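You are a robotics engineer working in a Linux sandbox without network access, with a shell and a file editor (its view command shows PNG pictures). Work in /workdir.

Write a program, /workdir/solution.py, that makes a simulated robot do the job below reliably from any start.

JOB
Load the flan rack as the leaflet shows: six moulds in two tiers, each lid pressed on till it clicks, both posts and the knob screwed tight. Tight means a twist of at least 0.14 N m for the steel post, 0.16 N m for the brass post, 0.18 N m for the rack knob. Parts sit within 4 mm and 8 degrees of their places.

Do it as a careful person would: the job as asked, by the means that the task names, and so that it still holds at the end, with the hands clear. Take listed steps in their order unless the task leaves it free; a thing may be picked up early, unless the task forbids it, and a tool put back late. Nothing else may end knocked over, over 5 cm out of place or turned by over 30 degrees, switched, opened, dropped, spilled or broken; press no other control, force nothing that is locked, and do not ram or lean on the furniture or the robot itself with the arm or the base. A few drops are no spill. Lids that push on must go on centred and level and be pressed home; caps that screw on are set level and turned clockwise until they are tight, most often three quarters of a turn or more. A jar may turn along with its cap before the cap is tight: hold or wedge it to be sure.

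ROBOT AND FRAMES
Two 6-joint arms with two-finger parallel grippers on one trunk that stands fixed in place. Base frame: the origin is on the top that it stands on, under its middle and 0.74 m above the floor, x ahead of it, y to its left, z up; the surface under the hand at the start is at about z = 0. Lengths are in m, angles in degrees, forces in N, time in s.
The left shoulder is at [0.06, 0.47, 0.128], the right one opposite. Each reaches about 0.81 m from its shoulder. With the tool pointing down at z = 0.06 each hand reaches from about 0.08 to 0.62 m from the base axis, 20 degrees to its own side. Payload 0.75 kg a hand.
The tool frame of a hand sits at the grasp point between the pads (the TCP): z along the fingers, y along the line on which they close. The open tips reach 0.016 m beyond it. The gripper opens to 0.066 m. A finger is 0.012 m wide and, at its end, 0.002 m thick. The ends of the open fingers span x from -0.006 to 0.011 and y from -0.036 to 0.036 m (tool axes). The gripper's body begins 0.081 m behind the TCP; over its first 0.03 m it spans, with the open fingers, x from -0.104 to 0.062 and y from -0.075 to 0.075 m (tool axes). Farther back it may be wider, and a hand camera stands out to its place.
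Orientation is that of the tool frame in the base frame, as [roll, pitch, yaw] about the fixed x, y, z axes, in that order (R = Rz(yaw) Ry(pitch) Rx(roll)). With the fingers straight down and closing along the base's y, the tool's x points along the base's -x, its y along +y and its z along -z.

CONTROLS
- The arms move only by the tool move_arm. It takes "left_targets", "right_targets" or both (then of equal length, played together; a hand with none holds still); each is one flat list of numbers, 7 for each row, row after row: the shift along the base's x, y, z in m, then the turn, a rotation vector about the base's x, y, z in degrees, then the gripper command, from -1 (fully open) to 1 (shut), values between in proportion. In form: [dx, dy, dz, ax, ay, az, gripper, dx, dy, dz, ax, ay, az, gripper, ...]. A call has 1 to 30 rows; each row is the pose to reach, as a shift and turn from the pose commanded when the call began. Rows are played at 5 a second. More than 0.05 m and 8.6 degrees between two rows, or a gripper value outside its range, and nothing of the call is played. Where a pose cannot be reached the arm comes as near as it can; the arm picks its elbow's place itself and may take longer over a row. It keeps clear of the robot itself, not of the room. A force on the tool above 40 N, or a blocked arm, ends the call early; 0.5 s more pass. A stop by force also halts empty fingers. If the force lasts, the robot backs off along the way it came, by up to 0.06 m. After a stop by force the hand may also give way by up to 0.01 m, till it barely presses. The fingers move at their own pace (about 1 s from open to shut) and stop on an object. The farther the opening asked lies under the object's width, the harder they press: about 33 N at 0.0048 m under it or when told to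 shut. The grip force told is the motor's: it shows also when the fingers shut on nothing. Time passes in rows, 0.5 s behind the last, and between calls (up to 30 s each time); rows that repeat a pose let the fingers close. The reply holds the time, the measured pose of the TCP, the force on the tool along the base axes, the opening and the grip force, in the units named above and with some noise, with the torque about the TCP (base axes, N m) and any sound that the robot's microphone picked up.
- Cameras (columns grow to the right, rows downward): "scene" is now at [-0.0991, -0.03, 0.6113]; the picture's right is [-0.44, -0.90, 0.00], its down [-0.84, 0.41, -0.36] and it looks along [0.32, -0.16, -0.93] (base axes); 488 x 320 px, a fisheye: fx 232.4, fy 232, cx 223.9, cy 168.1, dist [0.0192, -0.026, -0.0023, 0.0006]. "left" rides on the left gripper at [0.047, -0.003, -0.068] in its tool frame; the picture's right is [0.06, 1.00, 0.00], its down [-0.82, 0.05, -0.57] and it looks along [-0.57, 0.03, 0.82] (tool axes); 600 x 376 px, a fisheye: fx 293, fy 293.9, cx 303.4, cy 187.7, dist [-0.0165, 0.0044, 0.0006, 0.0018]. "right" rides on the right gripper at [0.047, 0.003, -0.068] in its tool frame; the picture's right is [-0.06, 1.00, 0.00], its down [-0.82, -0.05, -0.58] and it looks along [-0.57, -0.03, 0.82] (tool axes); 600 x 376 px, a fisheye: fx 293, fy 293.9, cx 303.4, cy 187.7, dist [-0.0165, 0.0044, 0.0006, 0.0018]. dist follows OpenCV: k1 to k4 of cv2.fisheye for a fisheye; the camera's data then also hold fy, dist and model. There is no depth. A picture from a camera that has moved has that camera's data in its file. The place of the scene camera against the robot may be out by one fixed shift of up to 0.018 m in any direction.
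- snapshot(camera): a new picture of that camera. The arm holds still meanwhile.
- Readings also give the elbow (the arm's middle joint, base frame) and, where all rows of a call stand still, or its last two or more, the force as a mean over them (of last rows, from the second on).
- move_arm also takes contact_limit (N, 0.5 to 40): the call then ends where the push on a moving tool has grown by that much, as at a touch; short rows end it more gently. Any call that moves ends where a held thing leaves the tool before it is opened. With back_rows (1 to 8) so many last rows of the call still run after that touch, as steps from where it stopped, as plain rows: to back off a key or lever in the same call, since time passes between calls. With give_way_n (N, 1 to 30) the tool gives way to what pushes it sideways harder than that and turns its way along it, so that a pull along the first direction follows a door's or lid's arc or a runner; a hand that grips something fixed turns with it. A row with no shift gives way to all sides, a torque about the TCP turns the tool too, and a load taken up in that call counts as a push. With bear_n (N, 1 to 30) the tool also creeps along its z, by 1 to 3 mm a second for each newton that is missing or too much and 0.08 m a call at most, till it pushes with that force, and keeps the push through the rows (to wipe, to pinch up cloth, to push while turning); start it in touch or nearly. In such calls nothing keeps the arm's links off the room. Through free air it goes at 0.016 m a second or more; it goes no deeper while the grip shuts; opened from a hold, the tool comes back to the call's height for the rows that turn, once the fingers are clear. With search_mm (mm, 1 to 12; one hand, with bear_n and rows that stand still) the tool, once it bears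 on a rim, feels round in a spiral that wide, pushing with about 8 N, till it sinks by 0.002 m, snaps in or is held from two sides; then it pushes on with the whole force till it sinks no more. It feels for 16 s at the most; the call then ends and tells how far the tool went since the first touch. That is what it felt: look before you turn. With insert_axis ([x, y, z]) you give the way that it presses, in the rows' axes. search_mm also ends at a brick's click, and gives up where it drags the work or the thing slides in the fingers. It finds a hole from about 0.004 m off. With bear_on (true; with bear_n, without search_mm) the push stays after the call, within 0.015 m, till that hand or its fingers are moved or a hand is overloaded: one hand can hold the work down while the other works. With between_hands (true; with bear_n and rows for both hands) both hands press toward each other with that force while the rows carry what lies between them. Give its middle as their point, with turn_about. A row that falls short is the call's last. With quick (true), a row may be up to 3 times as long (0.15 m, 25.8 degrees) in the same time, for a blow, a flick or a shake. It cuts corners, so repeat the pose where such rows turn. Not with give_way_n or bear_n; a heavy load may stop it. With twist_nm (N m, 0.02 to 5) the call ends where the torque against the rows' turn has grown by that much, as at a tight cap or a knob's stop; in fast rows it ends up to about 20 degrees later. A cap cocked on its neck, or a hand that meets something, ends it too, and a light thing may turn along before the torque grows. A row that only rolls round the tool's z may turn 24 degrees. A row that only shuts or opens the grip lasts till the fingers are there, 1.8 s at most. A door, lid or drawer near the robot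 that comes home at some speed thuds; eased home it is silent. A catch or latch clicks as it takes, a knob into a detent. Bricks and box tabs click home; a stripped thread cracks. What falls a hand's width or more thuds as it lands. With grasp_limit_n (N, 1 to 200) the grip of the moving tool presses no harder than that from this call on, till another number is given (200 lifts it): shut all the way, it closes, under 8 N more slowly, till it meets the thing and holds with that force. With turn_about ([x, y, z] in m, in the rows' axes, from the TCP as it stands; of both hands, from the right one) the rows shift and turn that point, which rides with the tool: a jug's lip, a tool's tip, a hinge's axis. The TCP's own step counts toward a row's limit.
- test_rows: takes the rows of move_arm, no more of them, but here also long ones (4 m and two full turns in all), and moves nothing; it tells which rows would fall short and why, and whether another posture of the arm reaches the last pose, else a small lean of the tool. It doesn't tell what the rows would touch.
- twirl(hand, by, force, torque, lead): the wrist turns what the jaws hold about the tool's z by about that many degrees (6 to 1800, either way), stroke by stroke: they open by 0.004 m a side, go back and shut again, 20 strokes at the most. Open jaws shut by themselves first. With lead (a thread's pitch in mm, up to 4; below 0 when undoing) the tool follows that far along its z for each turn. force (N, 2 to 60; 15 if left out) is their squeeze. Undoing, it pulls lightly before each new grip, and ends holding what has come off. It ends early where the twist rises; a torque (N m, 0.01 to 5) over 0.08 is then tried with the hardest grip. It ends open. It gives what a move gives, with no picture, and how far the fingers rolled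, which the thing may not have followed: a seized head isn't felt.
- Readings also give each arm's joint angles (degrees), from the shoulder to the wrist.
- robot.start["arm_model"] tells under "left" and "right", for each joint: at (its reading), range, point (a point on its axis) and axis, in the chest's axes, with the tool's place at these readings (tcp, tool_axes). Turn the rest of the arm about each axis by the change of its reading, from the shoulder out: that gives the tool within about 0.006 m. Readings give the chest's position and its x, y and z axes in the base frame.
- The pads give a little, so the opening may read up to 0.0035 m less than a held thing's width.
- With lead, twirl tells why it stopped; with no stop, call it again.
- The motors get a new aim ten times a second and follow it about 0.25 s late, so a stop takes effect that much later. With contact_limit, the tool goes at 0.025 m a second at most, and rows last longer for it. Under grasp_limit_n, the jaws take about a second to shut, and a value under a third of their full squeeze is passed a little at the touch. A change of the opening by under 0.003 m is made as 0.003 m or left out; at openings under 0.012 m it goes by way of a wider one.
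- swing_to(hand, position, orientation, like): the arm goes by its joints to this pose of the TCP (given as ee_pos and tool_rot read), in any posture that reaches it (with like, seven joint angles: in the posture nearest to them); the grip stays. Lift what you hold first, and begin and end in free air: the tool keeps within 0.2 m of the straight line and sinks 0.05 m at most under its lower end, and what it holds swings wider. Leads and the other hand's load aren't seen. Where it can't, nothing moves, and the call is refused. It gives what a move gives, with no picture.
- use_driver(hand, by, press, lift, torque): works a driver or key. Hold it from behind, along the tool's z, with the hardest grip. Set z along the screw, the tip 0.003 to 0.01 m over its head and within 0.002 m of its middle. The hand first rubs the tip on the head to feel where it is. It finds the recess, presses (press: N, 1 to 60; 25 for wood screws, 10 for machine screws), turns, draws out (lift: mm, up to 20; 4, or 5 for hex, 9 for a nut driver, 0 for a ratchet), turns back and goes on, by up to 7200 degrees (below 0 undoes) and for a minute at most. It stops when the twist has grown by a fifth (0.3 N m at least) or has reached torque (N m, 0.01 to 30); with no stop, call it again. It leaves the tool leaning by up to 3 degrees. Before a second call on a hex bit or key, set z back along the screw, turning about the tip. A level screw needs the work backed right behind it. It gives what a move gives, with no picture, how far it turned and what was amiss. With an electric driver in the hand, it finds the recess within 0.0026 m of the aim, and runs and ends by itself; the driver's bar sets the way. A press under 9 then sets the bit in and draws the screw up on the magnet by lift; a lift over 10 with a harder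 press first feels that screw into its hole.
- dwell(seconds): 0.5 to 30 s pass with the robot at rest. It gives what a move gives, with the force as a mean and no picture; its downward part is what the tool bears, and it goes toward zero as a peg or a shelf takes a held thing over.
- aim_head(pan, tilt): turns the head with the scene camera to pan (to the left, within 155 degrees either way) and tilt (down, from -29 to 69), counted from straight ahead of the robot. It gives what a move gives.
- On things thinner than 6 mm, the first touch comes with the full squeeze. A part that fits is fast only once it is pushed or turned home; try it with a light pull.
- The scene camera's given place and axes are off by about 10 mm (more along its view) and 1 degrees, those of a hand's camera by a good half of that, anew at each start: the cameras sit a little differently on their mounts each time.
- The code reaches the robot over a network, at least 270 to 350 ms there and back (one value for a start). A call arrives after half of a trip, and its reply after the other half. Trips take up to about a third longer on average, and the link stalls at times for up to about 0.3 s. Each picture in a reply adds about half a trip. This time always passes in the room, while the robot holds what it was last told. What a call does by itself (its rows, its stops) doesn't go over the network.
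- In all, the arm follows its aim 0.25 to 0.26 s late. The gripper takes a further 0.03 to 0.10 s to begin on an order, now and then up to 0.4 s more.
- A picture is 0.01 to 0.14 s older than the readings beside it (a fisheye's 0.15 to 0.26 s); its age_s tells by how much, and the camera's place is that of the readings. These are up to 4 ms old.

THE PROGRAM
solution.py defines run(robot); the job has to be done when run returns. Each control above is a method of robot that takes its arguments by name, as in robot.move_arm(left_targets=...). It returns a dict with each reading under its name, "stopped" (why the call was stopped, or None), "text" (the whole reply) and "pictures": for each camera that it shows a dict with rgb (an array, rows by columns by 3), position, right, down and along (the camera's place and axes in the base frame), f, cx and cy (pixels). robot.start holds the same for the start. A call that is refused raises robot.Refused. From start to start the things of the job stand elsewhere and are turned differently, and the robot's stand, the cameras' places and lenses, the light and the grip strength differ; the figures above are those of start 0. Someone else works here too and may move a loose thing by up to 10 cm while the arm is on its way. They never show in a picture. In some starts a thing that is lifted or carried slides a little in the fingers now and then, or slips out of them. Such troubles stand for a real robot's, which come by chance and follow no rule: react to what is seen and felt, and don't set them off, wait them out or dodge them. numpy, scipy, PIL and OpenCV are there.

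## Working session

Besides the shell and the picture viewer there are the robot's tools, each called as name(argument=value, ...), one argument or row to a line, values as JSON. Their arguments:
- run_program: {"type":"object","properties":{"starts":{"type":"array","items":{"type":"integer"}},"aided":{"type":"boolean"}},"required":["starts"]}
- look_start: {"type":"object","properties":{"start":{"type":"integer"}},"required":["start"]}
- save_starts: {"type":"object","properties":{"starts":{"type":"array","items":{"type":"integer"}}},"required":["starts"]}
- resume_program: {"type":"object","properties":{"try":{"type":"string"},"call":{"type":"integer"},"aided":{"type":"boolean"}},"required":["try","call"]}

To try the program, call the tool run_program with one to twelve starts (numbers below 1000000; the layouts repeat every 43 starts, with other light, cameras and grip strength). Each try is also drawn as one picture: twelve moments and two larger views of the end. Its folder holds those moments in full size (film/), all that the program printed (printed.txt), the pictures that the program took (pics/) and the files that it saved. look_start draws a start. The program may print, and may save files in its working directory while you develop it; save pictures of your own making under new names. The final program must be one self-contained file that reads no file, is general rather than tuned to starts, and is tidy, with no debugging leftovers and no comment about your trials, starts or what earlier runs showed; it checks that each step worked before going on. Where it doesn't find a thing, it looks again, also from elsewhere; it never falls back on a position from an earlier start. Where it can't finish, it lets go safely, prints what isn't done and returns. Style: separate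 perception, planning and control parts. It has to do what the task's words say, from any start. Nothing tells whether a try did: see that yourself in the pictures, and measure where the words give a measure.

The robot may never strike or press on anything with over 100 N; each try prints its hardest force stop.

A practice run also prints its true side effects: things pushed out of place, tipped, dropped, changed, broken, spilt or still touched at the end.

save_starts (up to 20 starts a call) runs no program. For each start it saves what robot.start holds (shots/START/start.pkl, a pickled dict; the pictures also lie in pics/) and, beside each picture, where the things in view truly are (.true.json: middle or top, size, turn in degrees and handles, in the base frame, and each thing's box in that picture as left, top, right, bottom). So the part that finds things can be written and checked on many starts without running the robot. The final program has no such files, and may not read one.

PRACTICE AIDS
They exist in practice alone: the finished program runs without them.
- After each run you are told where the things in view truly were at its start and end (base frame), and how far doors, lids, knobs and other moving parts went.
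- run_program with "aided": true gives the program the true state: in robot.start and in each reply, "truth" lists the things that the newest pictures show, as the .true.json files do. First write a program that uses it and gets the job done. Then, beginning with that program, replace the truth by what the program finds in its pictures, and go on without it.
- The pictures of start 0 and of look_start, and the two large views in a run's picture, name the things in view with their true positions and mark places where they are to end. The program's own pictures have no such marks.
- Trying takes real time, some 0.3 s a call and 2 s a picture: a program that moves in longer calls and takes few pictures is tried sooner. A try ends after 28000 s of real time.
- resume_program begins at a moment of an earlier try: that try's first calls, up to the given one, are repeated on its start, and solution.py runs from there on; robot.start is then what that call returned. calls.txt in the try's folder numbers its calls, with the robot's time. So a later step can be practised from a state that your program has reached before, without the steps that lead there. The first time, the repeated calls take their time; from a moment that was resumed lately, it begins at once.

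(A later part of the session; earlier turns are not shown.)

```bash
cd /workdir && sed -n 1,300p src/g_job.py
```

```text
# ======================================================================================
# The job
# ======================================================================================
TIER = [MOULD] * 3 + [LID] * 3
LEAFLET = TIER + [STEEL, SHELF, BRASS] + TIER + [COVER, KNOB]
PATIENCE = 12
STAGING_REACH = 0.53
SURE = 0.35
TWIST_MARGIN = 0.03
THREAD_PLAY = 14 * MM


class Job:
    """Knows where the rack and the loose parts are, and works through the leaflet."""

    def __init__(self, robot):
        self.arms = [Arm(robot, 'left'), Arm(robot, 'right')]
        self.shoulders = [arm.kin.shoulder for arm in self.arms]
        self.rack = self.ground = self.slack = None
        self.loose, self.missed, self.doubts, self.fixed, self.surveys = [], [], [], TRUNK, 0

    # ---------------------------------------------------------------- getting about
    def obstacles(self, without=None):
        things = self.loose + (self.rack.parts if self.rack else [])
        held = [arm.held for arm in self.arms]
        return np.vstack([self.fixed, part_obstacles(t for t in things if t is not without and t not in held)])

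    def go(self, arm, goal, avoiding=()):
        for stop in waypoints(arm.tool, goal):
            arm.follow(route(arm.kin, arm.tool, stop, arm.points(), np.vstack([self.obstacles(), *avoiding])))

    def park(self, arm):
        goal = park_pose(arm.kin)
        if np.linalg.norm(step_between(arm.tool, goal)[:3]) > 30 * MM:
            self.go(arm, goal)

    def travel(self, arm, goal, avoiding=()):
        for other in self.arms:
            if other is not arm:
                self.park(other)
        self.go(arm, goal, avoiding)

    # ---------------------------------------------------------------- finding things
    def overview(self):
        pictures = []
        for arm in self.arms:
            arm.aim_fingers(FULL_GAP)
            for tool in overview_poses(arm.kin, self.surveys):
                self.travel(arm, tool)
                pictures.append(arm.look())
        self.surveys += 1
        return pictures

    def pinned(self, pictures):
        return [arm.pin(picture) for arm in self.arms for picture in pictures if picture.camera == arm.side]

    def circle_plate(self, arm, kind, place):
        """Sightings of a plate from several sides."""
        sightings = []
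        for tool in calibration_poses(arm.kin, place):
            if arm.kin.stretch(tool) < arm.kin.longest:
                self.travel(arm, tool)
                picture = arm.look()
                fit = sight_plate(picture, kind, place)
                if fit.support > 0.5:
                    sightings.append((picture.joints, inverse(fit.pose) @ picture.pose))
                    place = fit.pose[:3, 3] * [1, 1, 0]
        if len(sightings) < 4:
            raise Trouble('the %s does not show well enough' % kind.name)
        return sightings

    def prepare(self):
        """Calibrate the arms, one on the base and one on the shelf, and take stock of the table."""
        for arm in self.arms:
            arm.draw_in()
        pictures = self.overview()
        for arm in self.arms:
            own = [picture for picture in pictures if picture.camera == arm.side]
            arm.mount = finger_mount(own, arm.kin, arm.offsets)
        places = find_plates(self.pinned(pictures))
        arms = sorted(self.arms, key=lambda arm: flat_distance(arm.kin.shoulder, places[0])
                      - flat_distance(arm.kin.shoulder, places[1]))
        plates = [Thing(kind, upright(place)) for kind, place in zip((BASE, SHELF), places)]
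        sightings = [self.circle_plate(arm, plate.kind, plate.position) for arm, plate in zip(arms, plates)]
        mounts = [arm.mount for arm in arms]
        for _ in range(2):
            ground = Ground(self.pinned(pictures), plates)
            for arm, plate, seen, mount in zip(arms, plates, sightings, mounts):
                arm.offsets, arm.mount, plate.pose = solve_calibration(
                    arm.kin, mount, seen, ground.level(plate.position, PLATE_RADIUS))
        base = plates[0]
        second = best_sighting([picture for picture in self.pinned(pictures) if picture.camera == arms[1].side],
                               base.position, partial(sight_plate, kind=BASE, near=base.position))
        if second.support < 0.5:
            raise Trouble('the %s hand does not see the base' % arms[1].side)
        turns = shoulder_errors([arm.kin.shoulder for arm in arms], [base.pose, second.pose])
        for arm, turn in zip(arms, turns):
            arm.offsets[0] += turn * arm.kin.swing
        base.pose = upright(arms[0].kin.shoulder, turns[0]) @ pose(-arms[0].kin.shoulder) @ base.pose
        self.rack = Rack(base)
        self.note_stock(self.pinned(pictures))

    def astray(self):
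        """The parts that lie on the rack, but not in their places."""
        return [thing for thing in self.loose if self.rack.bears(thing)]

    def out_of_order(self, thing):
        return self.rack.bears(thing) or lies(thing.pose)

    def note_stock(self, pictures):
        self.ground, found = take_stock(pictures, self.rack.parts + self.astray(), self.shoulders, self.missed)
        self.loose, self.fixed = self.astray() + found, ground_obstacles(self.ground)

    def survey(self):
        """Look over the whole table again."""
        pictures = self.overview()
        fit = best_sighting(pictures, self.rack.base.position,
                            partial(search_rack, rack=self.rack, blockers=solids_of(self.astray())))
        if not self.astray():
            if fit.support < SURE:
                raise Trouble('the rack is not in view')
            self.rack.move_to(fit.pose)
        self.note_stock(pictures)

    def others(self, thing):
        return solids_of(other for other in self.loose + self.rack.parts if other is not thing)

    def refind(self, arm, thing, within):
        """Update the pose of a loose thing from a new picture."""
        fit = sight_loose(arm.look(), thing, within, self.others(thing), (8 if self.rack.bears(thing) else 0.4) * DEG)
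        if fit.support < SURE:
            self.loose.remove(thing)
            self.missed.append(thing)
            raise Trouble('the %s is not where it was seen' % thing.kind.name)
        thing.pose = at_rest(fit.pose)

    def approach(self, move):
        """Look at the thing from near by; tells whether it stands or lies as the move was planned for."""
        arm, thing, axis = move.arm, move.thing, move.thing.pose[:3, 2]
        arm.aim_fingers(FULL_GAP)
        anywhere_near = part_obstacles([thing]) + [0, 0, 0.1, 0, 0]
        self.travel(arm, viewpoint(arm.kin, thing, thing.pose @ move.grasp, self.obstacles()), [anywhere_near])
        self.refind(arm, thing, 30 * MM)
        return thing.pose[:3, 2] @ axis > np.cos(35 * DEG)

    def see_rack(self, picture, blockers=()):
        """The base's pose as this picture shows it."""
        fit = sight_rack(picture, self.rack, [*blockers, *solids_of(
            thing for thing in self.loose if all(thing is not arm.held for arm in self.arms))])
        if fit.support < SURE:
            raise Trouble('the rack is not where it was seen')
        return fit.pose

    def see_hold(self, arm, picture):
        """Note how the held thing sits in the fingers now; tells whether that shows."""
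        fit = sight_held(picture, arm.held.kind, arm.tool, arm.hold)
        if not arm.grips(arm.held.kind):
            raise Trouble('the %s has left the hand' % arm.held.kind.name)
        if fit.support > SURE:
            arm.hold = inverse(arm.tool) @ fit.pose
        return fit.support > SURE

    def preview(self, move, seat):
        """Look at the seat with the empty hand, turned as it will be when it brings the part."""
        arm, kind = move.arm, move.thing.kind
        arm.aim_fingers(FULL_GAP)
        tool = raised(turned(self.rack.base.pose @ seat, move.turn) @ move.grasp, kind.entry)
        self.hover(arm, tool, lift_needed(tool[None], hand_points(FULL_GAP), self.obstacles(), 4 * MM)[0])
        picture = arm.look()
        self.rack.move_to(self.see_rack(picture))
        if kind is LID:
            mould = self.rack.open_mould()
            fit = locate(picture, MOULD.edges, mould.pose, sigmas(2 * MM, 0.3 * MM, 0.1 * DEG), self.others(mould),
                         (8, 4, 3, 2, 2))
            if fit.support < SURE:
                raise Trouble('the mould that is to get its lid does not show')
            mould.pose = fit.pose

    # ---------------------------------------------------------------- choosing
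    def best_move(self, things, target, into_seat):
        return cheapest(plan_move(arm, thing, target, self.obstacles(thing), into_seat)
                        for thing in things for arm in self.arms)

    def rescue(self, thing):
        """The move that puts a part back on the table, upright, and the spot for it."""
        others, plans = [other for other in self.loose + self.rack.parts if other is not thing], []
        for arm in self.arms:
            spots = free_spots(self.ground, others, thing.kind, [thing.position, arm.kin.shoulder], 0.3)
            plans += [(plan_move(arm, thing, spot, self.obstacles(thing), False), spot)
                      for spot in (spots if lies(thing.pose) else [thing.home])]
        if not any(move for move, _ in plans):
            raise Trouble('neither hand can set the %s right' % thing.kind.name)
        return min(plans, key=lambda plan: plan[0].cost if plan[0] else np.inf)

    def choose(self, kind, target):
        """The next move for a part of this kind, and the spot on the table for it, unless it goes to its seat.

        A part that is astray or lies is set right first; one that the wrong hand reaches is put ready for the other.
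        """
        for thing in self.loose:
            if self.out_of_order(thing):
                return self.rescue(thing)
        things = [thing for thing in self.loose if thing.kind is kind]
        things = [thing for thing in things if thing.staged] or things
        if not things:
            self.missed.clear()
            raise Trouble('no %s is in view' % kind.name)
        direct = self.best_move(things, target, True)
        if direct and (things[0].staged or tilt_of(-direct.grasp) < 9 * DEG):
            return direct, None
        spots = free_spots(self.ground, self.loose + self.rack.parts, kind, self.shoulders, STAGING_REACH)
        second = self.best_move([Thing(kind, spot) for spot in spots], target, True)
        first = second and self.best_move(things, second.thing.pose, False)
        if first and (not direct or first.cost + second.cost + STAGING_COST < direct.cost):
            return first, second.thing.pose
        if not direct:
            raise Trouble('neither hand can bring the %s to its place' % kind.name)
        return direct, None

    # ---------------------------------------------------------------- taking and putting
    def grasp(self, arm, thing, grasp):
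        """From over the thing, bring the fingers round it and shut them."""
        kind, tool = thing.kind, thing.pose @ grasp
        arm.shunned.append(tool)
        arm.move(raised(tool, thing.clear - 5 * MM), 10 * MM)
        arm.settle(tool, tolerance=1.5 * MM)
        arm.move(tool, 10 * MM)
        arm.centre(tool)
        if np.linalg.norm(step_between(arm.tool, tool)[:3]) > 5 * MM:
            raise Trouble('the fingers do not get round the %s' % kind.name)
        arm.hold = inverse(arm.tool) @ thing.pose
        arm.hold[1, 3] -= apply(arm.hold, kind.tips * UP)[1]
        arm.shut(kind.squeeze)
        if not arm.grips(kind):
            raise Trouble('the fingers have not got the %s' % kind.name)
        arm.shunned.pop()

    def take(self, arm, thing, target, into_seat):
        """Pick up the thing that the hand has come near to; gives the move that is to bring it to the target."""
        kind, move = thing.kind, plan_move(arm, thing, target, self.obstacles(thing), into_seat)
        if move is None:
            raise Trouble('the %s is out of reach' % kind.name)
        arm.aim_fingers(kind.opening)
        self.travel(arm, raised(thing.pose @ move.grasp, thing.clear))
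        self.refind(arm, thing, 0)
        self.grasp(arm, thing, move.grasp)
        arm.held, thing.home = thing, thing.pose if into_seat else turned(target, move.turn)
        room = kind.tips if lies(thing.pose) else 6 * MM if self.rack.bears(thing) else 0
        arm.move(pose((22 * MM + room) * (UP if lies(thing.pose) else thing.pose[:3, 2])) @ arm.tool, 10 * MM)
        return move

    def hover(self, arm, tool, height):
        """Go over a pose of the tool, by some way more than the height if the arm reaches there."""
        poses = [raised(tool, height + extra) for extra in (HOVER, 10 * MM, 6 * MM)]
        self.travel(arm, next((p for p in poses if arm.kin.stretch(p) < arm.kin.longest - MM), poses[-1]))

    def release(self, arm, thing):
        """Open the fingers and raise them straight up till they are clear of the thing."""
        arm.open(thing.kind.opening)
        rise = thing.position[2] + thing.kind.height + 8 * MM - apply(arm.tool, TIP)[2]
        if rise > 0:
            arm.move(raised(arm.tool, rise), 10 * MM)

    def lay_down(self, arm):
        """Put the held thing on the table, at its home."""
        thing = arm.held
        self.hover(arm, thing.home @ inverse(arm.hold), 8 * MM)
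        self.see_hold(arm, arm.look())
        tool = thing.home @ inverse(arm.hold)
        arm.move(raised(tool, 5 * MM), 6 * MM)
        arm.move(raised(tool, -3 * MM), 2 * MM, touching=True)
        thing.pose = thing.home
        self.release(arm, thing)

    def enter(self, arm, kind, tool, reach):
        """Dip the part in the fingers into the mouth of its seat; tells whether it has gone in.

        Where it lands on the rim, it is lifted and tried again, first in the same spot, then around it.
        """
        foot, drop = arm.hold[:3, 3], min(kind.entry - kind.rest, 6 * MM)
        mouth = raised(tool, kind.entry)

        def height():
            return apply(arm.tool, foot)[2] - apply(mouth, foot)[2]

        arm.move(arm.before_dip(mouth, foot, 5 * MM), 6 * MM)
        arm.sounds.clear()
        rim, depth = -np.inf, max(arm.give(foot, 9), 7 * MM)
        for shift in [np.zeros(3)] * 2 + list(reach * heading(np.array([0, 180, 120, 300, 60, 240]) * DEG)):
            arm.settle(pose(shift) @ mouth, foot, arm.dip_way(foot))
            arm.dip(foot, -depth - height(), depth + 2 * MM)
            if kind is LID and height() > -drop:
                arm.press(10)
            rim = max(rim, height())
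            if arm.clicked() or height() < max(-0.5 * drop, rim - 0.7 * drop):
                return True
            arm.dip(foot, 5 * MM - height(), 2.5 * MM)
        return False
```

```bash
cd /workdir && sed -n 300,600p src/g_job.py; cat dev/harness.py; cat my/build.sh
```

```text
        return False

    def sink(self, arm, kind, tool):
        """Lower the part, which has entered its seat, all the way."""
        def height():
            return step_between(tool, arm.tool)[2] - kind.rest

        foot = arm.hold[:3, 3]
        depth = max(arm.give(foot, 4), 4 * MM)
        if kind.period:
            arm.move(raised(tool, -2 * MM), 2.5 * MM, touching=True)
        if height() > 0.5 * MM:
            arm.dip(foot, -depth - height(), depth + 1.5 * MM)
        if not -8 * MM < height() < (6 if kind.period else 3.5) * MM:
            raise Trouble('the %s does not go into its seat' % kind.name)

    def line_up(self, arm, seat):
        """Bring the held part over its seat and take a last look; gives the tool's pose that seats it."""
        kind = arm.held.kind
        self.hover(arm, self.rack.base.pose @ seat @ inverse(arm.hold), kind.entry)
        picture = arm.look()
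        if not self.see_hold(arm, picture):
            raise Trouble('the %s does not sit right in the hand' % kind.name)
        if not kind.period:
            base = self.see_rack(picture, Thing(kind, arm.tool @ arm.hold).solids())
            if kind is not LID:
                self.rack.move_to(base)
            elif flat_distance(base[:3, 3], self.rack.base.position) > 5 * MM:
                raise Trouble('the rack has moved')
        return self.rack.base.pose @ seat @ inverse(arm.hold)

    def on_stud(self, arm, seat):
        """Whether a picture, too, shows the part in the fingers down on its stud."""
        kind, picture = arm.held.kind, arm.look()
        if not self.see_hold(arm, picture):
            return False
        self.rack.move_to(self.see_rack(picture, Thing(kind, arm.tool @ arm.hold).solids()))
        off = (inverse(self.rack.base.pose @ seat) @ arm.tool @ arm.hold)[:3, 3]
        return np.hypot(*off[:2]) < 3 * MM and off[2] < kind.entry - 2.5 * MM

    def insert(self, arm, seat):
        """Put the held part into its seat."""
        thing, kind = arm.held, arm.held.kind
        for reach in (1.4 * MM, 2.2 * MM, 3 * MM):
            tool = self.line_up(arm, seat)
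            if self.enter(arm, kind, tool, reach):
                self.sink(arm, kind, tool)
                if not kind.twist or self.on_stud(arm, seat):
                    thing.pose = self.rack.base.pose @ seat
                    return
                arm.move(raised(arm.tool, kind.entry), 5 * MM)
        raise Trouble('the %s does not find its way in' % kind.name)

    def press_home(self, arm):
        """Let go of the lid, so that it lies level, and press beside its knob till it clicks."""
        arm.open(LID.width + 6 * MM)
        for force in (22, 27, 32):
            if arm.clicked():
                return
            try:
                arm.press(force)
            except Trouble:
                arm.relax()
        if not arm.clicked():
            raise Trouble('the lid does not click')

    def sits_right(self, arm, thing, seat):
        """Look at a part that has been put in its seat, note where it is, and tell whether that will do."""
        kind = thing.kind
        arm.aim_fingers(FULL_GAP)
        self.travel(arm, viewpoint(arm.kin, thing, arm.tool, self.obstacles()))
        picture = arm.look()
        if not kind.period:
            self.rack.move_to(self.see_rack(picture))
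        place = self.rack.base.pose @ seat
        fit = sight(picture, kind, place, self.others(thing), (0.4 if kind is MOULD else 3) * DEG)
        if fit.support < SURE:
            raise Trouble('the %s does not show in its place' % kind.name)
        off = inverse(place) @ fit.pose
        thing.pose = upright(fit.pose[:3, 3], yaw_of(fit.pose))
        return (np.hypot(*off[:2, 3]) < (6 if kind.period else 3) * MM and abs(off[2, 3]) < 4 * MM
                and tilt_of(off) < 5 * DEG and abs(yaw_of(off)) < 2.5 * DEG)

    def reseat(self, move, seat):
        """Take a part that sits askew, lift it a little and set it down in its place."""
        arm, thing, kind = move.arm, move.thing, move.thing.kind
        lift = (4 if kind.period else 11) * MM
        arm.aim_fingers(kind.opening)
        self.travel(arm, raised(thing.pose @ move.grasp, kind.clear))
        self.grasp(arm, thing, move.grasp)
        arm.move(raised(arm.tool, lift), 5 * MM)
        tool = self.rack.base.pose @ seat @ inverse(arm.hold)
        if kind.period:
            arm.move(raised(tool, lift), 5 * MM)
        elif not self.enter(arm, kind, tool, 2 * MM):
            arm.held = thing
            raise Trouble('the %s does not find its way in' % kind.name)
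        self.sink(arm, kind, tool)
        self.release(arm, thing)

    def inspect(self, move, seat):
        """Make sure that the part sits in its seat, setting it right if need be."""
        thing = move.thing
        for _ in range(2):
            if self.sits_right(move.arm, thing, seat):
                break
            self.reseat(move, seat)
        else:
            if not self.sits_right(move.arm, thing, seat):
                raise Trouble('the %s does not sit in its place' % thing.kind.name)
        place = self.rack.base.pose @ seat
        thing.pose = turned(place, yaw_of(inverse(place) @ thing.pose))

    def add(self, kind):
        """Put the next part on the rack, or bring it a stage nearer."""
        seat = self.rack.seat(kind)
        move, spot = self.choose(kind, self.rack.base.pose @ seat)
        arm, thing, tool = move.arm, move.thing, move.thing.pose @ move.grasp
        try:
            if spot is None:
                self.preview(move, seat)
                if self.approach(move):
                    self.put_on(arm, thing, self.rack.seat(kind) if kind is LID else seat)
            elif self.approach(move):
                thing.staged = not self.out_of_order(thing)
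                self.take(arm, thing, spot, False)
                self.lay_down(arm)
        except Trouble:
            arm.shunned.append(tool)
            raise

    def put_on(self, arm, thing, seat):
        """Take the thing that the hand has come near to, and put it in its seat on the rack."""
        kind, move = thing.kind, self.take(arm, thing, self.rack.base.pose @ seat, True)
        seat = turned(seat, move.turn)
        self.insert(arm, seat)
        if kind.twist:
            arm.held, self.slack = None, arm
        elif kind is LID:
            self.press_home(arm)
            self.release(arm, thing)
            try:
                self.inspect(move, seat)
            except Trouble as trouble:
                self.doubts.append('a lid has clicked, but %s' % trouble)
                self.clear_hands()
                thing.pose = self.rack.base.pose @ seat
        else:
            self.release(arm, thing)
            self.inspect(move, seat)
        self.loose.remove(thing)
        self.rack.parts.append(thing)

    # ---------------------------------------------------------------- screwing
    def start_thread(self, arm, thing):
        """Turn the part, which is still in the fingers, so that its thread takes, and let go of it."""
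        arm.swivel(arm.hold[:3, 3], min(arm.roll_left(1), 150 * DEG))
        arm.open(thing.kind.width + THREAD_PLAY, bearing_on=True)

    def back_to_thread(self, arm, thing):
        """After a trouble, come over the part that is being screwed on. If it has gone, it is to be put on again."""
        kind = thing.kind
        arm.aim_fingers(kind.width + THREAD_PLAY)
        tool = upright(thing.position) @ grasp_of(kind, arm.kin.azimuth(thing.position), 0)
        self.travel(arm, raised(tool, kind.rest + kind.clear))
        try:
            self.see_thread(arm, thing, kind.rest / 2)
        except Trouble:
            self.rack.parts.remove(thing)
            self.slack = None
            raise

    def see_thread(self, arm, thing, height):
        """Look at the part that is being screwed on; gives its height over its seat."""
        fit = sight(arm.look(), thing.kind, raised(thing.pose, height), tilt=DEG)
        if fit.support < SURE:
            raise Trouble('the %s does not show on its stud' % thing.kind.name)
        shift = (apply(fit.pose, thing.kind.tips * UP) - thing.position) * [1, 1, 0]
        self.rack.move_to(pose(shift) @ self.rack.base.pose)
        return fit.pose[2, 3] - thing.position[2]

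    def regrip(self, arm, thing, height, squeeze):
        """Roll the open fingers back and take the part on the wrist's axis; gives its height over its seat."""
        for share in (1 / 3, 1 / 2, 1):
            arm.roll(-share * arm.roll_left(-1))
            arm.idle_twists.append(-arm.twist)
        height = self.see_thread(arm, thing, height)
        arm.centre(raised(upright(thing.position) @ grasp_of(thing.kind, tool_yaw(arm.tool), 0), height))
        arm.shut(squeeze)
        if not arm.grips(thing.kind):
            raise Trouble('the fingers have not got the %s' % thing.kind.name)
        return height

    def tighten(self):
        """Screw the last part down, stroke by stroke, till it bears its twist.

        The knob's twist passes through both posts, so they get as much. The steel post gets more still,
        and a second stroke, lest it give way later and turn the shelf.
        """
        arm, thing = self.slack, self.rack.parts[-1]
        kind, height, squeeze, twists = thing.kind, thing.kind.rest, thing.kind.squeeze, []
        goal = KNOB.twist + TWIST_MARGIN * (2 if kind is STEEL else 1)
        if arm.grips(kind):
            self.start_thread(arm, thing)
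        else:
            self.back_to_thread(arm, thing)
        arm.move(raised(upright(thing.position) @ grasp_of(kind, tool_yaw(arm.tool), 0), height), 5 * MM)
        for _ in range(14):
            height = self.regrip(arm, thing, height, squeeze)
            stride = (4 if kind is KNOB else 10) if twists else 20 if height < 3 * MM else 60
            earlier, twists = twists, arm.wind(goal, stride * DEG)
            if len(twists) > 2:
                borne = np.convolve(twists, np.ones(3) / 3, 'valid').max()
                if borne > kind.twist + TWIST_MARGIN and (kind is not STEEL or len(earlier) > 2):
                    self.release(arm, thing)
                    self.slack = None
                    return
                squeeze = min(1.25 * squeeze, 50)
            arm.open(kind.width + THREAD_PLAY)
        raise Trouble('the %s does not come tight' % kind.name)

    # ---------------------------------------------------------------- the whole
    def clear_hands(self):
        """Put down what is held and bring the hands up."""
        for arm in self.arms:
            if arm.held and arm.grips(arm.held.kind):
                self.rise(arm)
                self.lay_down(arm)
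            if arm.grip > 0.99:
                arm.open(min(arm.gap + 14 * MM, FULL_GAP))
            self.rise(arm)

    def rise(self, arm):
        if not arm.aim_known:
            arm.relax()
        lift = lift_needed(arm.tool[None], arm.points(), self.obstacles(), 15 * MM)[0]
        if lift > 0:
            way = between(arm.kin, arm.tool, raised(arm.tool, lift), 10 * MM)[1:]
            arm.follow([arm.kin.drawn_in(tool, 3 * MM) for tool in way])

    def undone(self):
        placed = len(self.rack.parts) - 1 if self.rack else 0
        tighten = ['tighten the ' + self.rack.parts[-1].kind.name] if self.slack else []
        return tighten + ['put on a ' + kind.name for kind in LEAFLET[placed:]]

    def step(self):
        if self.rack is None:
            self.prepare()
        elif self.slack:
            self.tighten()
        else:
            self.add(LEAFLET[len(self.rack.parts) - 1])

    def work(self):
        """Go step by step. After any trouble, clear the hands and look over the table before trying again."""
        in_vain, in_order = 0, True
        while self.undone() and in_vain < PATIENCE:
            before = len(self.undone())
            try:
                if not in_order:
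                    self.clear_hands()
                    if self.rack:
                        self.survey()
                self.step()
                in_order = True
            except Trouble as trouble:
                print('Trouble: %s.' % trouble)
                in_order = False
            in_vain = in_vain + 1 if len(self.undone()) == before else 0
        try:
            self.clear_hands()
            for arm in self.arms:
                self.park(arm)
        except Trouble as trouble:
            print('Trouble: %s.' % trouble)


def run(robot):
    job = Job(robot)
    job.work()
    for doubt in job.doubts:
        print('Not sure: %s.' % doubt)
    print('Not done: %s.' % ', '.join(job.undone()) if job.undone() else 'The rack is loaded.')


# ---- dev harness ----
import pickle, traceback, os, time, re, builtins
LOGF = TRACE = None
def _load(run):
    out = []
    with open('/workdir/runs/%s/log.pkl' % run, 'rb') as f:
        while True:
            try: x = pickle.load(f)
            except Exception: break
            out.append(x)
    files = sorted((f for f in os.listdir('/workdir/runs/%s/pics' % run) if f.endswith('.png') and not f.startswith('000')), key=lambda f: int(f.split('_')[0]))
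    shots = [p for x in out if x['kind'] == 'call' for p in ((x.get('r') or {}).get('pictures') or {}).values() if 'path' not in p]
    for p, f in zip(shots[::-1], files[::-1]): p['path'] = '/workdir/runs/%s/pics/%s' % (run, f)
    return out
def _unpack(r):
    if not r.get('pictures'): return r
    return dict(r, pictures={k: p if 'rgb' in p else dict(p, rgb=cv2.imread(p['path'])[..., ::-1]) for k, p in r['pictures'].items()})
def note(kind, **kw):
    if kind == 'call' and kw.get('r') and kw['r'].get('pictures'):
        kw['r'] = dict(kw['r'], pictures={k: {a: b for a, b in p.items() if a != 'rgb'} for k, p in kw['r']['pictures'].items()})
    if LOGF: pickle.dump(dict(kind=kind, **kw), LOGF); LOGF.flush()
def say(*a):
    if TRACE:
        builtins.print('#%d' % REC.n, *['%.2f' % x if isinstance(x, (float, np.floating)) else x for x in a], file=TRACE, flush=True)
def print(*a):
    say('!!', *a); builtins.print('#%d' % REC.n, *[str(x)[:150] for x in a])
    _TROUBLES.append(a)
    if len(_TROUBLES) > _MOST[0]: raise RuntimeError('enough')
_TROUBLES, _MOST = [], [5]
_PLAIN = re.compile(r"^(t|(left|right)_[a-z_ ]+|chest \w+|head pan, tilt|(left|right) joints allow.*?):")
class Recorder:
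    def __init__(s, robot, past=(), start=None):
        s.robot, s.past, s.n, s.truth, s.t = robot, list(past), 0, [], 0
        s.start = start or robot.start
        s.Refused = getattr(robot, 'Refused', Exception)
        note('start', r=s.start, n=0)
    def __getattr__(s, name):
        def call(**kw):
            s.n += 1
            if s.past:
                l = s.past.pop(0)
                assert l['name'] == name, ('replay differs', s.n, l['name'], name)
                if l.get('refused'):
                    note('call', name=name, kw=kw, refused=l['refused'], n=s.n); raise s.Refused(l['refused'])
                r = _unpack(l['r'])
            else:
                try: r = getattr(s.robot, name)(**kw)
                except s.Refused as e:
                    note('call', name=name, kw=kw, refused=str(e), n=s.n); say('   REFUSED', name, str(e)[:300]); raise
            ex = [l for l in r['text'].split('\n') if l.strip() and not _PLAIN.match(l)] if name != 'snapshot' else []
            if ex: say('     >', name, ' | '.join(ex)[:400])
            note('call', name=name, kw=kw, r=r, n=s.n); s.last = r; s.t = r.get('t', s.t)
            if r.get('truth'): s.truth = r['truth']
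            return r
        return call
_fit_edges, _LASTFIT = fit_edges, [None]
def fit_edges(picture, model, guess, sigma, reaches, covered=None):
    f = _fit_edges(picture, model, guess, sigma, reaches, covered); _LASTFIT[0] = (model, covered, f); return f
def _traced(name, guess_of):
    inner = globals()[name]
    def outer(picture, *a, **kw):
        f = inner(picture, *a, **kw); model, covered, _ = _LASTFIT[0]
        P = np.vstack([apply(f.pose, e.points) for e in model(apply(inverse(f.pose), picture.pose[:3, 3]))])
        if covered: P = P[~covered(P)]
        label, guess = guess_of(*a, **kw); d = step_between(guess, f.pose)
        note('fit', n=REC.n, name=name + ' ' + label, fit=tuple(f), guess=guess, cam=picture.pose.copy(), shot=getattr(picture, 'shot', None), pixels=picture.project(P).astype(np.float32), hand=(picture.camera, picture.joints, picture.gap), tool=getattr(picture, 'tool', None), blockers=[x for x in list(a) + list(kw.values()) if isinstance(x, list)], parts=[(t.kind.name, t.pose.copy()) for t in JOB[0].rack.parts])
        say('    ', name, label, 'shot', getattr(picture, 'shot', None), 'sup', f.support, f.matches, 'd', d[:3] / MM, d[3:] / DEG)
        return f
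    globals()[name] = outer
_traced('sight', lambda kind, guess, *a, **k: (kind.name, guess))
_traced('search_fallen', lambda kind, place, *a: (kind.name, upright(place)))
_traced('sight_held', lambda kind, tool, hold: (kind.name, tool @ hold))
_traced('sight_rack', lambda rack, *a, **k: ('rack', rack.base.pose))
def _after(cls, name, fn, before=None):
    inner = getattr(cls, name)
    def outer(self, *a, **kw):
        if before: before(self, *a, **kw)
        r = inner(self, *a, **kw)
        if fn: fn(self, r, *a, **kw)
        return r
    setattr(cls, name, outer)
_TRUE = {'mould': 'flan mould', 'lid': 'mould lid', 'shelf': 'rack shelf', 'cover': 'rack cover', 'steel post': 'steel post', 'base': 'flan rack base'}
def _true(thing):
    T = [t for t in REC.truth if t['name'] == _TRUE.get(thing.kind.name)]
    return min(T, key=lambda t: np.linalg.norm(np.r_[t['centre'][:2], t['foot_top_z'][0]] - thing.position), default=None)
def _true_text(job, thing):
    t, b = _true(thing), _true(job.rack.base)
    if not t: return ''
    s = 'true %s z %.1f tilt %s yaw %s' % (np.array(t['centre'][:2]) / MM, t['foot_top_z'][0] / MM, t['tilt'], t['yaw'])
    if b and job.rack.bears(thing):
        d = np.array(t['centre'][:2]) - b['centre'][:2]
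        s += ' r %.1f ang %.1f dyaw %.1f base %s %s' % (np.hypot(*d) / MM, wrap(np.arctan2(d[1], d[0]) - (b['yaw'] + 30) * DEG, 120 * DEG) / DEG, wrap((t['yaw'] - b['yaw']) * DEG, thing.kind.period or 7) / DEG, np.array(b['centre'][:2]) / MM, b['yaw'])
    return s
def _move_text(m): return '%s %s at %s lean %.0f yaw %.0f cost %.0f' % (m.arm.side, m.thing.kind.name, m.thing.position / MM, tilt_of(-m.grasp) / DEG, tool_yaw(m.thing.pose @ m.grasp) / DEG, m.cost)
JOB = []
_after(Job, 'work', None, JOB.append)
_after(Arm, 'look', lambda s, p: (setattr(p, 'shot', REC.n), setattr(p, 'tool', s.tool)))
def _settled(s, r, target, point=TIP, way=UP, **k):
    d = apply(s.tool, point) - apply(target, point)
    say('     settle n', REC.n - s.__dict__.pop('_n0'), (d - way * d[2])[:2] / MM, 'z', d[2] / MM, 'tilt', step_between(target, s.tool)[3:5] / DEG, 'elbow %.0f' % (s.q[2] / DEG))
    s._dip = (target, way)
def _dipped(s, r, point, rise, short):
    target, way = s._dip; d = apply(s.tool, point) - apply(target, point)
    say('     dip', rise / MM, (d - way * d[2])[:2] / MM, 'z', d[2] / MM, 'n', REC.n - s.__dict__.pop('_n1'), 'bias', s.bias[1] / DEG)
_after(Arm, 'settle', _settled, lambda s, *a, **k: setattr(s, '_n0', REC.n))
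_after(Arm, 'dip', _dipped, lambda s, *a, **k: setattr(s, '_n1', REC.n))
_after(Arm, 'shut', lambda s, r, *a: say('     shut gap', s.gap / MM, 'N', s.squeeze))
_after(Arm, 'roll', lambda s, r, angle: say('       roll %.0f twist' % (angle / DEG), s.twist, 'F', np.array(REC.last[s.side + '_contact_force'])))
_after(Arm, 'press', lambda s, r, force: say('     press', force, 'moved', rot(-s.kin.azimuth(s.tool[:3, 3]) * UP) @ (apply(s.tool, TIP) - s.__dict__.pop('_p0')) / MM, 'lean %.0f' % (tilt_of(-s.tool) / DEG), _rel(s, LID)), lambda s, force: setattr(s, '_p0', apply(s.tool, TIP)))
class _P(pickle.Pickler):
    def persistent_id(s, o): return ('kind', o.name) if isinstance(o, Kind) else ('robot', 0) if isinstance(o, Recorder) else None
class _U(pickle.Unpickler):
    def persistent_load(s, i): return REC if i[0] == 'robot' else next(k for k in list(STOCK) + [BASE] if k.name == i[1])
def _plain(job):
    things = job.loose + (job.rack.parts if job.rack else [])
    return dict(things=[t.__dict__ for t in things], nloose=len(job.loose), level=job.rack.level, ground=job.ground.__dict__, slack=job.slack and job.slack.side,
                rest={k: v for k, v in job.__dict__.items() if k not in ('arms', 'rack', 'ground', 'slack', 'loose', 'missed')},
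                arms=[{k: v for k, v in a.__dict__.items() if k not in ('kin', 'held', 'robot')} for a in job.arms])
def _restore(job, d):
    things = [Thing(t['kind'], t['pose']) for t in d['things']]
    for t, x in zip(things, d['things']): t.__dict__.update(x)
    job.loose, parts = things[:d['nloose']], things[d['nloose']:]
    job.rack = Rack(parts[0]); job.rack.parts, job.rack.level = parts, d['level']
    job.ground = Ground.__new__(Ground); job.ground.__dict__.update(d['ground']); job.__dict__.update(d['rest'])
    for a, x in zip(job.arms, d['arms']): a.__dict__.update(x)
    job.slack = next((a for a in job.arms if a.side == d['slack']), None)
def _step(s):
    say('=== t %.0f cpu %.0f' % (REC.t, time.process_time()), s.undone()[0], len(s.undone()))
    if s.rack:
        import gzip
        with gzip.open('state_%d.pkl' % REC.n, 'wb') as f: _P(f).dump(_plain(s))
_after(Job, 'step', None, _step)
_after(Job, 'preview', lambda s, r, move, seat: say('  preview seat shift', step_between(seat, s.rack.seat(move.thing.kind))[:3] / MM))
_after(Job, 'sink', lambda s, r, arm, kind, tool: say('  lowered', step_between(tool, arm.tool)[:3] / MM, arm.sounds, _rel(arm, kind)))
_after(Job, 'on_stud', lambda s, r, arm, seat: say('  on stud', r, (inverse(s.rack.base.pose @ seat) @ arm.tool @ arm.hold)[:3, 3] / MM, _true_text(s, Thing(arm.held.kind, arm.tool @ arm.hold))))
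_after(Arm, 'swivel', lambda s, r, p, a: say('  swivel', a / DEG, 'foot moved', (apply(s.tool, p) - s.__dict__.pop('_f0')) / MM), lambda s, p, a: setattr(s, '_f0', apply(s.tool, p)))
_after(Job, 'press_home', lambda s, r, arm: say('  pressed', _rel(arm, LID)))
_after(Arm, 'wind', lambda s, r, *a: say('   wound', np.array(r) * 100, 'idle', np.mean(s.idle_twists)))
def _rel(arm, kind):
    if kind is not LID: return str()
    p = apply(arm.tool, TIP); near = lambda name: min([t for t in REC.truth if t['name'] == name], key=lambda t: np.hypot(*(np.array(t['centre']) - p)[:2]) + abs(t['foot_top_z'][1] - p[2]), default=None)
    a, b = near('mould lid'), near('flan mould')
    return 'lid-mould %s z %.0f tilt %s/%s' % ((np.array(a['centre']) - b['centre'])[:2] / MM, (a['foot_top_z'][0] - b['foot_top_z'][0]) / MM, a['tilt'], b['tilt']) if a and b else str()
_after(Job, 'choose', lambda s, r, kind, target: say('  choose', _move_text(r[0]), 'spot', None if r[1] is None else r[1][:2, 3] / MM, 'seat', target[:3, 3] / MM))
_after(Job, 'take', lambda s, r, *a: say('  took', _move_text(r), _true_text(s, r.thing)))
_after(Job, 'release', None, lambda s, arm, thing: say('  release: foot', (arm.tool @ arm.hold)[:3, 3] / MM, 'tilt %.1f' % (tilt_of(arm.tool @ arm.hold) / DEG), 'q', arm.q / DEG, _true_text(s, thing)))
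_after(Job, 'lay_down', lambda s, r, arm: say('  laid down', [(t['name'], t['tilt']) for t in REC.truth if t['tilt'] > 5]))
_after(Job, 'refind', lambda s, r, arm, thing, w: tilt_of(thing.pose) > DEG and say('  refound', thing.extent[0] / MM, 'axis', thing.pose[:3, 2] * 100, 'q', arm.q / DEG, _true_text(s, thing)))
_after(Job, 'inspect', lambda s, r, move, seat: say('  placed', _true_text(s, move.thing)))
_after(Job, 'regrip', lambda s, r, arm, thing, h, sq: say('   regrip h', r / MM, 'N', sq, _true_text(s, thing), '| plate', _true_text(s, [p for p in s.rack.parts if p.kind.period][-1])))
_after(Job, 'note_stock', lambda s, r, p: (say('  stock', '; '.join('%s %s' % (t.kind.name, (t.position / MM).round()) for t in s.loose), 'base', s.rack.base.position / MM, yaw_of(s.rack.base.pose) / DEG, 'offsets', *[a.offsets / DEG for a in s.arms]), note('stock', n=REC.n, ground=s.ground.__dict__, loose=[(t.kind.name, t.pose) for t in s.loose])))
np.set_printoptions(precision=1, suppress=True, linewidth=200, sign=' ')
_job = run
def run(robot):
    global REC, LOGF, TRACE
    cv2.setNumThreads(1)
    LOGF, TRACE = open('log.pkl', 'wb'), open('trace.txt', 'w')
    start = None
    if RESUME:
        start = pickle.load(open('/workdir/runs/%s/log.pkl' % RESUME[0], 'rb'))['r']
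    REC = Recorder(robot, (), start)
    if RESUME:
        import gzip
        REC.n = RESUME[1]; init = Job.__init__
        def resumed(job, robot):
            init(job, robot); _restore(job, _U(gzip.open('/workdir/runs/%s/state_%d.pkl' % RESUME)).load())
        Job.__init__ = resumed
    try: _job(REC)
    except Exception: say(traceback.format_exc()); builtins.print(traceback.format_exc()[-600:])
    finally:
        say('end t %.0f cpu %.0f' % (REC.t, time.process_time())); LOGF.close(); TRACE.close()
# usage: build.sh [RUN CALL | final]
cd /workdir; cat src/[a-g]_*.py > my/core.py
if [ "$1" = final ]; then cp my/core.py solution.py
else ( cat my/core.py; if [ -n "$1" ]; then echo "RESUME = ('$1', $2)"; else echo "RESUME = None"; fi; cat dev/harness.py ) > solution.py; fi
python -c "import ast;ast.parse(open('solution.py').read())"
```

```bash
cd /workdir && cat src/c_parts.py
```

```text
# ======================================================================================
# Perception: the parts (each in its own frame, with the origin in the middle of its foot)
# ======================================================================================
PLATE_RADIUS = 90 * MM
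RING_CIRCLE, HOLE_CIRCLE = 56 * MM, 70 * MM
BASE_TOP = 14 * MM
SHEET = 2 * MM
HUB_TOP = 14 * MM
STEEL_BODY, BRASS_BODY, STUD = 68 * MM, 57 * MM, 24 * MM
MOULD_TOP = 42 * MM
TRAY_FLOOR = 6 * MM
FULL_GAP = 66 * MM
TRUNK_RADIUS, MOUNT_RADIUS = 50 * MM, 110 * MM


def arc(radius, height, eye, low=-np.inf, high=np.inf, channel='colour', sign=1, strength=0.03,
        count=48, centre=(0, 0)):
    """That part of a circle whose outside faces the eye by between low and high."""
    edges = circle_edges(radius, height, channel, sign, strength, count, centre)
    faces = facing(edges, eye)
    return only(edges, (faces > low) & (faces < high))


def flanks(bottom, top, eye, count=12):
    """The two outlines of an upright cylinder or cone; its bottom and top are each a radius and a height."""
    spread = np.arccos(min(bottom[0] / np.hypot(eye[0], eye[1]), 1.0))
    sides = heading(np.arctan2(eye[1], eye[0]) + np.array([spread, -spread]))
    return [line_edges(bottom[0] * side + bottom[1] * UP, top[0] * side + top[1] * UP, side, 'colour', 1, 0.025,
                       count) for side in sides]


def ring_centres(top):
    return RING_CIRCLE * heading(np.arange(3) * 120 * DEG) + top * UP


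def ring_edges(top, eye):
    walls = ((23.1, 0, -np.inf, -0.1, -1), (24.5, 6.8, -np.inf, -0.1, 1),
             (26, 0, 0.3, np.inf, 1), (26, 6.8, 0.3, np.inf, -1))
    return [arc(radius * MM, top + height * MM, eye, low, high, 'shade', sign, 0.03, 40, centre)
            for centre in ring_centres(top) for radius, height, low, high, sign in walls]


def hub_edges(eye):
    return [arc(11 * MM, HUB_TOP, eye, strength=0.02, count=36),
            arc(3.5 * MM, HUB_TOP, eye, count=24)]


def base_edges(eye):
    return [arc(PLATE_RADIUS, BASE_TOP, eye, channel='warm', strength=0.02, count=120)
            ] + ring_edges(BASE_TOP, eye)


def ringed_edges(eye):
    return [arc(PLATE_RADIUS, SHEET, eye, count=120)] + ring_edges(SHEET, eye)


def shelf_edges(eye):
    holes = [arc(3.8 * MM, SHEET, eye, count=10, centre=radius * MM * way)
             for radius in (40, 57.8, 75.9) for way in heading(np.array([60, 180, 300]) * DEG)]
    return ringed_edges(eye) + hub_edges(eye) + holes


def hubbed_edges(eye):
    return [arc(PLATE_RADIUS, SHEET, eye, count=120)] + hub_edges(eye)


def cover_edges(eye):
    holes = [arc(4.2 * MM, SHEET, eye, low=0, channel='warm', sign=-1, strength=0.04, count=12, centre=centre)
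             for centre in HOLE_CIRCLE * heading(np.arange(12) * 30 * DEG)]
    return [arc(PLATE_RADIUS, SHEET, eye, channel='warm', strength=0.04, count=120)] + hub_edges(eye) + holes


def mould_edges(eye):
    return [arc(26.5 * MM, MOULD_TOP, eye, channel='yellow', sign=-1, strength=0.04, count=72)]


def close_mould_edges(eye):
    return [arc(26.4 * MM, MOULD_TOP, eye, low=-0.3, channel='yellow', sign=-1, strength=0.04, count=72),
            arc(26.8 * MM, MOULD_TOP, eye, high=0.1, strength=0.02, count=72),
            arc(24.7 * MM, 35.8 * MM, eye, high=-0.2, channel='shade', strength=0.015, count=72),
            arc(22 * MM, 0, eye, low=0.3)]


def lid_edges(eye):
    return [arc(29.8 * MM, 6 * MM, eye, high=0, channel='red', sign=-1, count=72),
            arc(29.8 * MM, 0, eye, low=0.02, channel='red', sign=-1, count=72),
            arc(8.6 * MM, 20.7 * MM, eye, channel='shade', sign=0, strength=0.02, count=30)]


def close_lid_edges(eye):
    return [arc(29.8 * MM, 6 * MM, eye, channel='red', sign=-1, count=72),
            arc(8.2 * MM, 21 * MM, eye, channel='shade', strength=0.012, count=30)]


def post_edges(radius, body, eye):
    shoulder = arc(radius, body, eye, count=40)
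    stud = [(np.eye(4), 3 * MM, body, body + STUD)]
    return ([only(shoulder, ~behind(eye, shoulder.points, stud)), arc(radius, 0, eye, low=0.15, count=30),
             arc(3 * MM, body + STUD - MM, eye, high=-0.1, count=20)]
            + flanks((radius, 0), (radius, body), eye, 20) + flanks((3 * MM, body), (3 * MM, body + STUD), eye, 10))


def knob_edges(eye):
    return [arc(16.4 * MM, 25 * MM, eye, high=-0.05, channel='shade', count=60),
            arc(16.65 * MM, 15.4 * MM, eye, low=0.08, strength=0.02, count=60)]


def side_edges(sections, eye):
    """The outline of a part that lies on its side; each of its sections is a cylinder or a cone."""
    edges = []
    for bottom, top in sections:
        edges += flanks(bottom, top, eye, int((top[1] - bottom[1]) / (1.8 * MM)))
        for (radius, height), outward in ((bottom, -1), (top, 1)):
            in_view = (eye[2] - height) * outward > 0.25 * np.hypot(eye[0], eye[1])
            edges.append(arc(radius, height, eye, low=-np.inf if in_view else 0, count=int(1.8 * radius / MM)))
    return edges


def lies(frame):
    return tilt_of(frame) > 45 * DEG


def at_rest(frame):
    """The frame of a part at rest: upright, unless it is clearly tilted. If it lies, its y is level."""
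    if lies(frame):
        return pose(frame[:3, 3], rot(np.arctan2(frame[1, 2], frame[0, 2]) * UP) @ rot([0, tilt_of(frame), 0]))
    return frame if tilt_of(frame) > 4 * DEG else upright(frame[:3, 3], yaw_of(frame))


class Kind:
    """A sort of part. Sizes are given in mm and degrees.

    solids are its cylinders (radius, from, to) and period the turn after which it looks the same.
    edges(eye) lists what shows of it, and held_edges(eye) what it is found by in the fingers.
    It is gripped where it is width wide, with the finger tips at the height tips, with squeeze N
    and the hand leaning by lean at most. It first meets its seat at the height entry over it, and
    sinks to the height rest; the next part sits on it at the height bears. twist is the torque
    in N m at which it is tight, if it is screwed on; drag is how far it is turned along when
    the part on it is tightened. If it can fall over, it then lies tilted by prone and shows its
    sections (radius and height at the bottom, and at the top).
    """

    def __init__(self, name, solids, edges, held_edges=None, period=0, width=0, tips=0, squeeze=0, lean=0,
                 entry=0, rest=0, bears=0, twist=0, drag=0, prone=0, sections=()):
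        self.name, self.squeeze, self.twist = name, squeeze, twist
        self.edges, self.held_edges = edges, held_edges or edges
        self.side_edges = partial(side_edges, np.reshape(sections, (-1, 2, 2)) * MM)
        self.solids = [tuple(size * MM for size in solid) for solid in solids]
        self.width, self.tips, self.entry, self.rest, self.bears = np.array([width, tips, entry, rest, bears]) * MM
        self.period, self.lean, self.drag, self.prone = np.array([period, lean, drag, prone]) * DEG
        self.radius, self.height = max(solid[0] for solid in self.solids), self.solids[-1][2]
        self.opening = min(self.width + 18 * MM, FULL_GAP)
        self.clear = self.height - self.tips + 8 * MM

    def outline(self, frame):
        """The edges that show of it in this pose, however it is turned about its own axis."""
        return self.side_edges if lies(frame) else self.held_edges if self.period else self.edges


RINGED = Kind('ringed plate', [(90, 0, 2)], ringed_edges, period=120)
BASE = Kind('base', [(90, 0, 14), (3, 14, 26)], base_edges, period=120, bears=14)
SHELF = Kind('shelf', [(90, 0, 2), (11, 2, 14)], shelf_edges, hubbed_edges, period=120,
             width=22, tips=4, squeeze=30, lean=32, entry=24, bears=14, drag=2.5)
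COVER = Kind('cover', [(90, 0, 2), (11, 2, 14)], cover_edges, hubbed_edges, period=30,
             width=22, tips=4, squeeze=30, lean=32, entry=24, bears=14, drag=8.5)
MOULD = Kind('mould', [(24, 0, 20), (27, 20, 42)], mould_edges, close_mould_edges,
             width=51, tips=22, squeeze=15, lean=16, entry=7, bears=36.8,
             prone=84, sections=[(22, 0, 26.6, 42)])
LID = Kind('lid', [(30, 0, 7), (8.7, 7, 21)], lid_edges, close_lid_edges,
           width=16, tips=9.5, squeeze=25, lean=16, entry=5, rest=2)
STEEL = Kind('steel post', [(9.5, 0, 68), (3, 68, 92)], partial(post_edges, 9.17 * MM, STEEL_BODY),
             width=19, tips=48, squeeze=40, lean=12, entry=12, rest=4.5, bears=68, twist=0.14,
             prone=90, sections=[(9.3, 0, 9.3, 68), (3, 68, 3, 92)])
BRASS = Kind('brass post', [(9.5, 0, 57), (3, 57, 81)], partial(post_edges, 9.28 * MM, BRASS_BODY),
             width=19, tips=36, squeeze=40, lean=12, entry=10, rest=4, bears=57, twist=0.16,
             prone=90, sections=[(9.3, 0, 9.3, 57), (3, 57, 3, 81)])
KNOB = Kind('knob', [(11, 0, 15), (16.7, 15, 27)], knob_edges,
            width=33, tips=13, squeeze=20, lean=16, entry=10, rest=6.3, twist=0.18,
            prone=70, sections=[(11, 0, 11, 13), (16.6, 15, 16.4, 25)])
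STOCK = {COVER: 1, SHELF: 1, MOULD: 6, LID: 6, BRASS: 1, KNOB: 1, STEEL: 1}


class Thing:
    """A part, where it was last seen, and its home: the place on the table to which it can go back.

    It is staged once one hand has put it ready for the other.
    """

    def __init__(self, of_kind, at):
        self.kind, self.pose, self.home, self.staged = of_kind, at, at, False

    @property
    def position(self):
        return self.pose[:3, 3]

    @property
    def extent(self):
        """The points under and over its middle that are as low and as high as it reaches."""
        half, tilt = self.kind.height / 2, tilt_of(self.pose)
        return apply(self.pose, half * UP) + np.outer([-1, 1], UP) * (half * np.cos(tilt) + self.kind.radius * np.sin(tilt))

    @property
    def clear(self):
        """How far over the place where they grip it the fingers pass freely."""
        return self.kind.radius + 22 * MM if lies(self.pose) else self.kind.clear

    def solids(self):
        return [(self.pose,) + solid for solid in self.kind.solids]


class Rack:
    """The base and the parts that have been put on it, in their order."""

    def __init__(self, base):
        self.base, self.parts, self.level = base, [base], base.position[2]

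    def level_pose(self):
        return upright([*self.base.position[:2], self.level], yaw_of(self.base.pose))

    def move_to(self, base_pose):
        for part in self.parts[1:]:
            part.pose = base_pose @ inverse(self.base.pose) @ part.pose
        self.base.pose = base_pose

    def bears(self, thing):
        return flat_distance(thing.position, self.base.position) < PLATE_RADIUS

    def tier(self):
        """The uppermost plate and what stands on it, in the base's frame."""
        tier = self.parts[max(k for k, part in enumerate(self.parts) if part.kind.period):]
        return [Thing(part.kind, inverse(self.base.pose) @ part.pose) for part in tier]

    def open_mould(self):
        """The first mould without a lid, while the lids of a tier are put on."""
        return self.parts[-3]

    def seat(self, kind):
        """Where the next part belongs, in the base's frame. Of the free rings the farthest comes first."""
        tier = self.tier()
        if kind is MOULD:
            rings = [tier[0].pose @ pose(centre) for centre in ring_centres(tier[0].kind.solids[0][2])]
            free = [ring for ring in rings if all(flat_distance(ring[:3, 3], part.position) > 20 * MM for part in tier)]
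            return max(free, key=lambda ring: (self.base.pose @ ring)[0, 3])
        under = tier[-3] if kind is LID else tier[0] if kind.twist else next(p for p in tier if p.kind.twist)
        return upright(under.position + under.kind.bears * UP, kind.drag)

    def edges(self, eye):
        """The edges that show of the uppermost tier, in the base's frame."""
        tier, groups = self.tier(), {}
        for part in tier:
            others = solids_of(other for other in tier[1:] if other is not part)
            for edges in part.kind.edges(apply(inverse(part.pose), eye)):
                points, turn = apply(part.pose, edges.points), part.pose[:3, :3].T
                rows = np.hstack([points, edges.along @ turn, edges.outward @ turn])
                groups.setdefault(edges[3:], []).append(rows[~behind(eye, points, others)])
        return [Edges(*np.split(np.vstack(rows), 3, axis=1), *look) for look, rows in groups.items()]


def solids_of(things):
    return [solid for thing in things for solid in thing.solids()]


def behind(eye, points, solids, margin=1.2 * MM):
    """Which points have one of the cylinders between them and the eye."""
    hidden = np.zeros(len(points), bool)
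    for frame, radius, low, high in solids:
        start = apply(inverse(frame), eye)
        sight = apply(inverse(frame), points) - start
        crossings = (np.array([[low], [high]]) - start[2]) / np.where(sight[:, 2] == 0, 1e-9, sight[:, 2])
        enter, leave = np.clip(np.sort(crossings, axis=0), 0, 0.998)
        nearest = np.clip(-sight[:, :2] @ start[:2] / ((sight[:, :2] ** 2).sum(1) + 1e-12), enter, leave)
        miss = np.linalg.norm(start[:2] + nearest[:, None] * sight[:, :2], axis=1)
        hidden |= (leave > enter) & (miss < radius + margin)
    return hidden


# ======================================================================================
# Perception: the robot's own fingers
# ======================================================================================
TIP = np.array([2.5, 0, 16]) * MM


def finger_corners(gap, side, heights):
    """The four corners of a finger's cross-section, at these heights over its tip (tool frame)."""
    front, back = -1.42 * MM - 0.36 * heights, 8.53 * MM + 0.192 * heights
    inner, outer = gap / 2 + 0.1 * heights, gap / 2 + 1.68 * MM + 0.46 * heights
    return np.array([np.c_[x, side * y, TIP[2] - heights]
                     for x, y in ((front, inner), (back, inner), (back, outer), (front, outer))])


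def finger_edges(gap):
    edges = []
    for side in (1, -1):
        front, back, outer, _ = finger_corners(gap, side, np.array([0, 25, 40]) * MM)
        edges += [line_edges(back[0], front[0], [0, -side, 0], 'light', 1, 0.04, 10, 0.2),
                  line_edges(front[0], front[2], [0, -side, 0], 'light', 1, 0.04, 20, 0.06),
                  line_edges(outer[0], outer[1], [1, side, 0], 'light', 1, 0.04, 16, 0.06)]
    return edges


def hide_fingers(picture, tool, gap):
    mask = np.zeros(picture.hidden.shape, np.uint8)
    for side in (1, -1):
        outline = picture.project(apply(tool, finger_corners(gap, side, np.arange(0, 73, 8) * MM)))
        for k in range(outline.shape[1] - 1):
            hull = cv2.convexHull(outline[:, k:k + 2].reshape(-1, 2).round().astype(np.int32))
            cv2.fillConvexPoly(mask, hull, 1)
    picture.hidden = cv2.dilate(mask, np.ones((9, 9), np.uint8)).astype(np.float32)


def locate_fingers(picture, tool):
    picture.hidden[:] = 0
    edges = finger_edges(picture.gap)
    points, outward = (np.vstack([e[field] for e in edges]) for field in (0, 2))
    steps = np.arange(-15, 15.1, 1.5) * MM
    shifts = np.stack(np.meshgrid(steps, steps, steps), -1).reshape(-1, 1, 3)
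    outside, inside = (picture.sample(picture.channel('shade'),
                                      picture.project(apply(tool, points + shifts + side * outward)))
                       for side in (1.2 * MM, -1.2 * MM))
    best = shifts[np.clip(outside - inside, -1, 1).sum(1).argmax(), 0]
    return fit_edges(picture, lambda eye: edges, tool @ pose(best),
                     sigmas(10 * MM, 10 * MM, 0.7 * DEG, 0.7 * DEG), (6, 4, 2, 2))


def finger_mount(pictures, kin, offsets):
    """The camera's pose in the frame of the fingers, from a picture that shows them well."""
    best, mount = 0.5, None
    for picture in pictures:
        fit = locate_fingers(picture, kin.forward(picture.joints + offsets))
        if fit.support > best:
            best, mount = fit.support, inverse(fit.pose) @ picture.pose
        if best > 0.93:
            break
    if mount is None:
        raise Trouble('the fingers do not show')
    return mount
```

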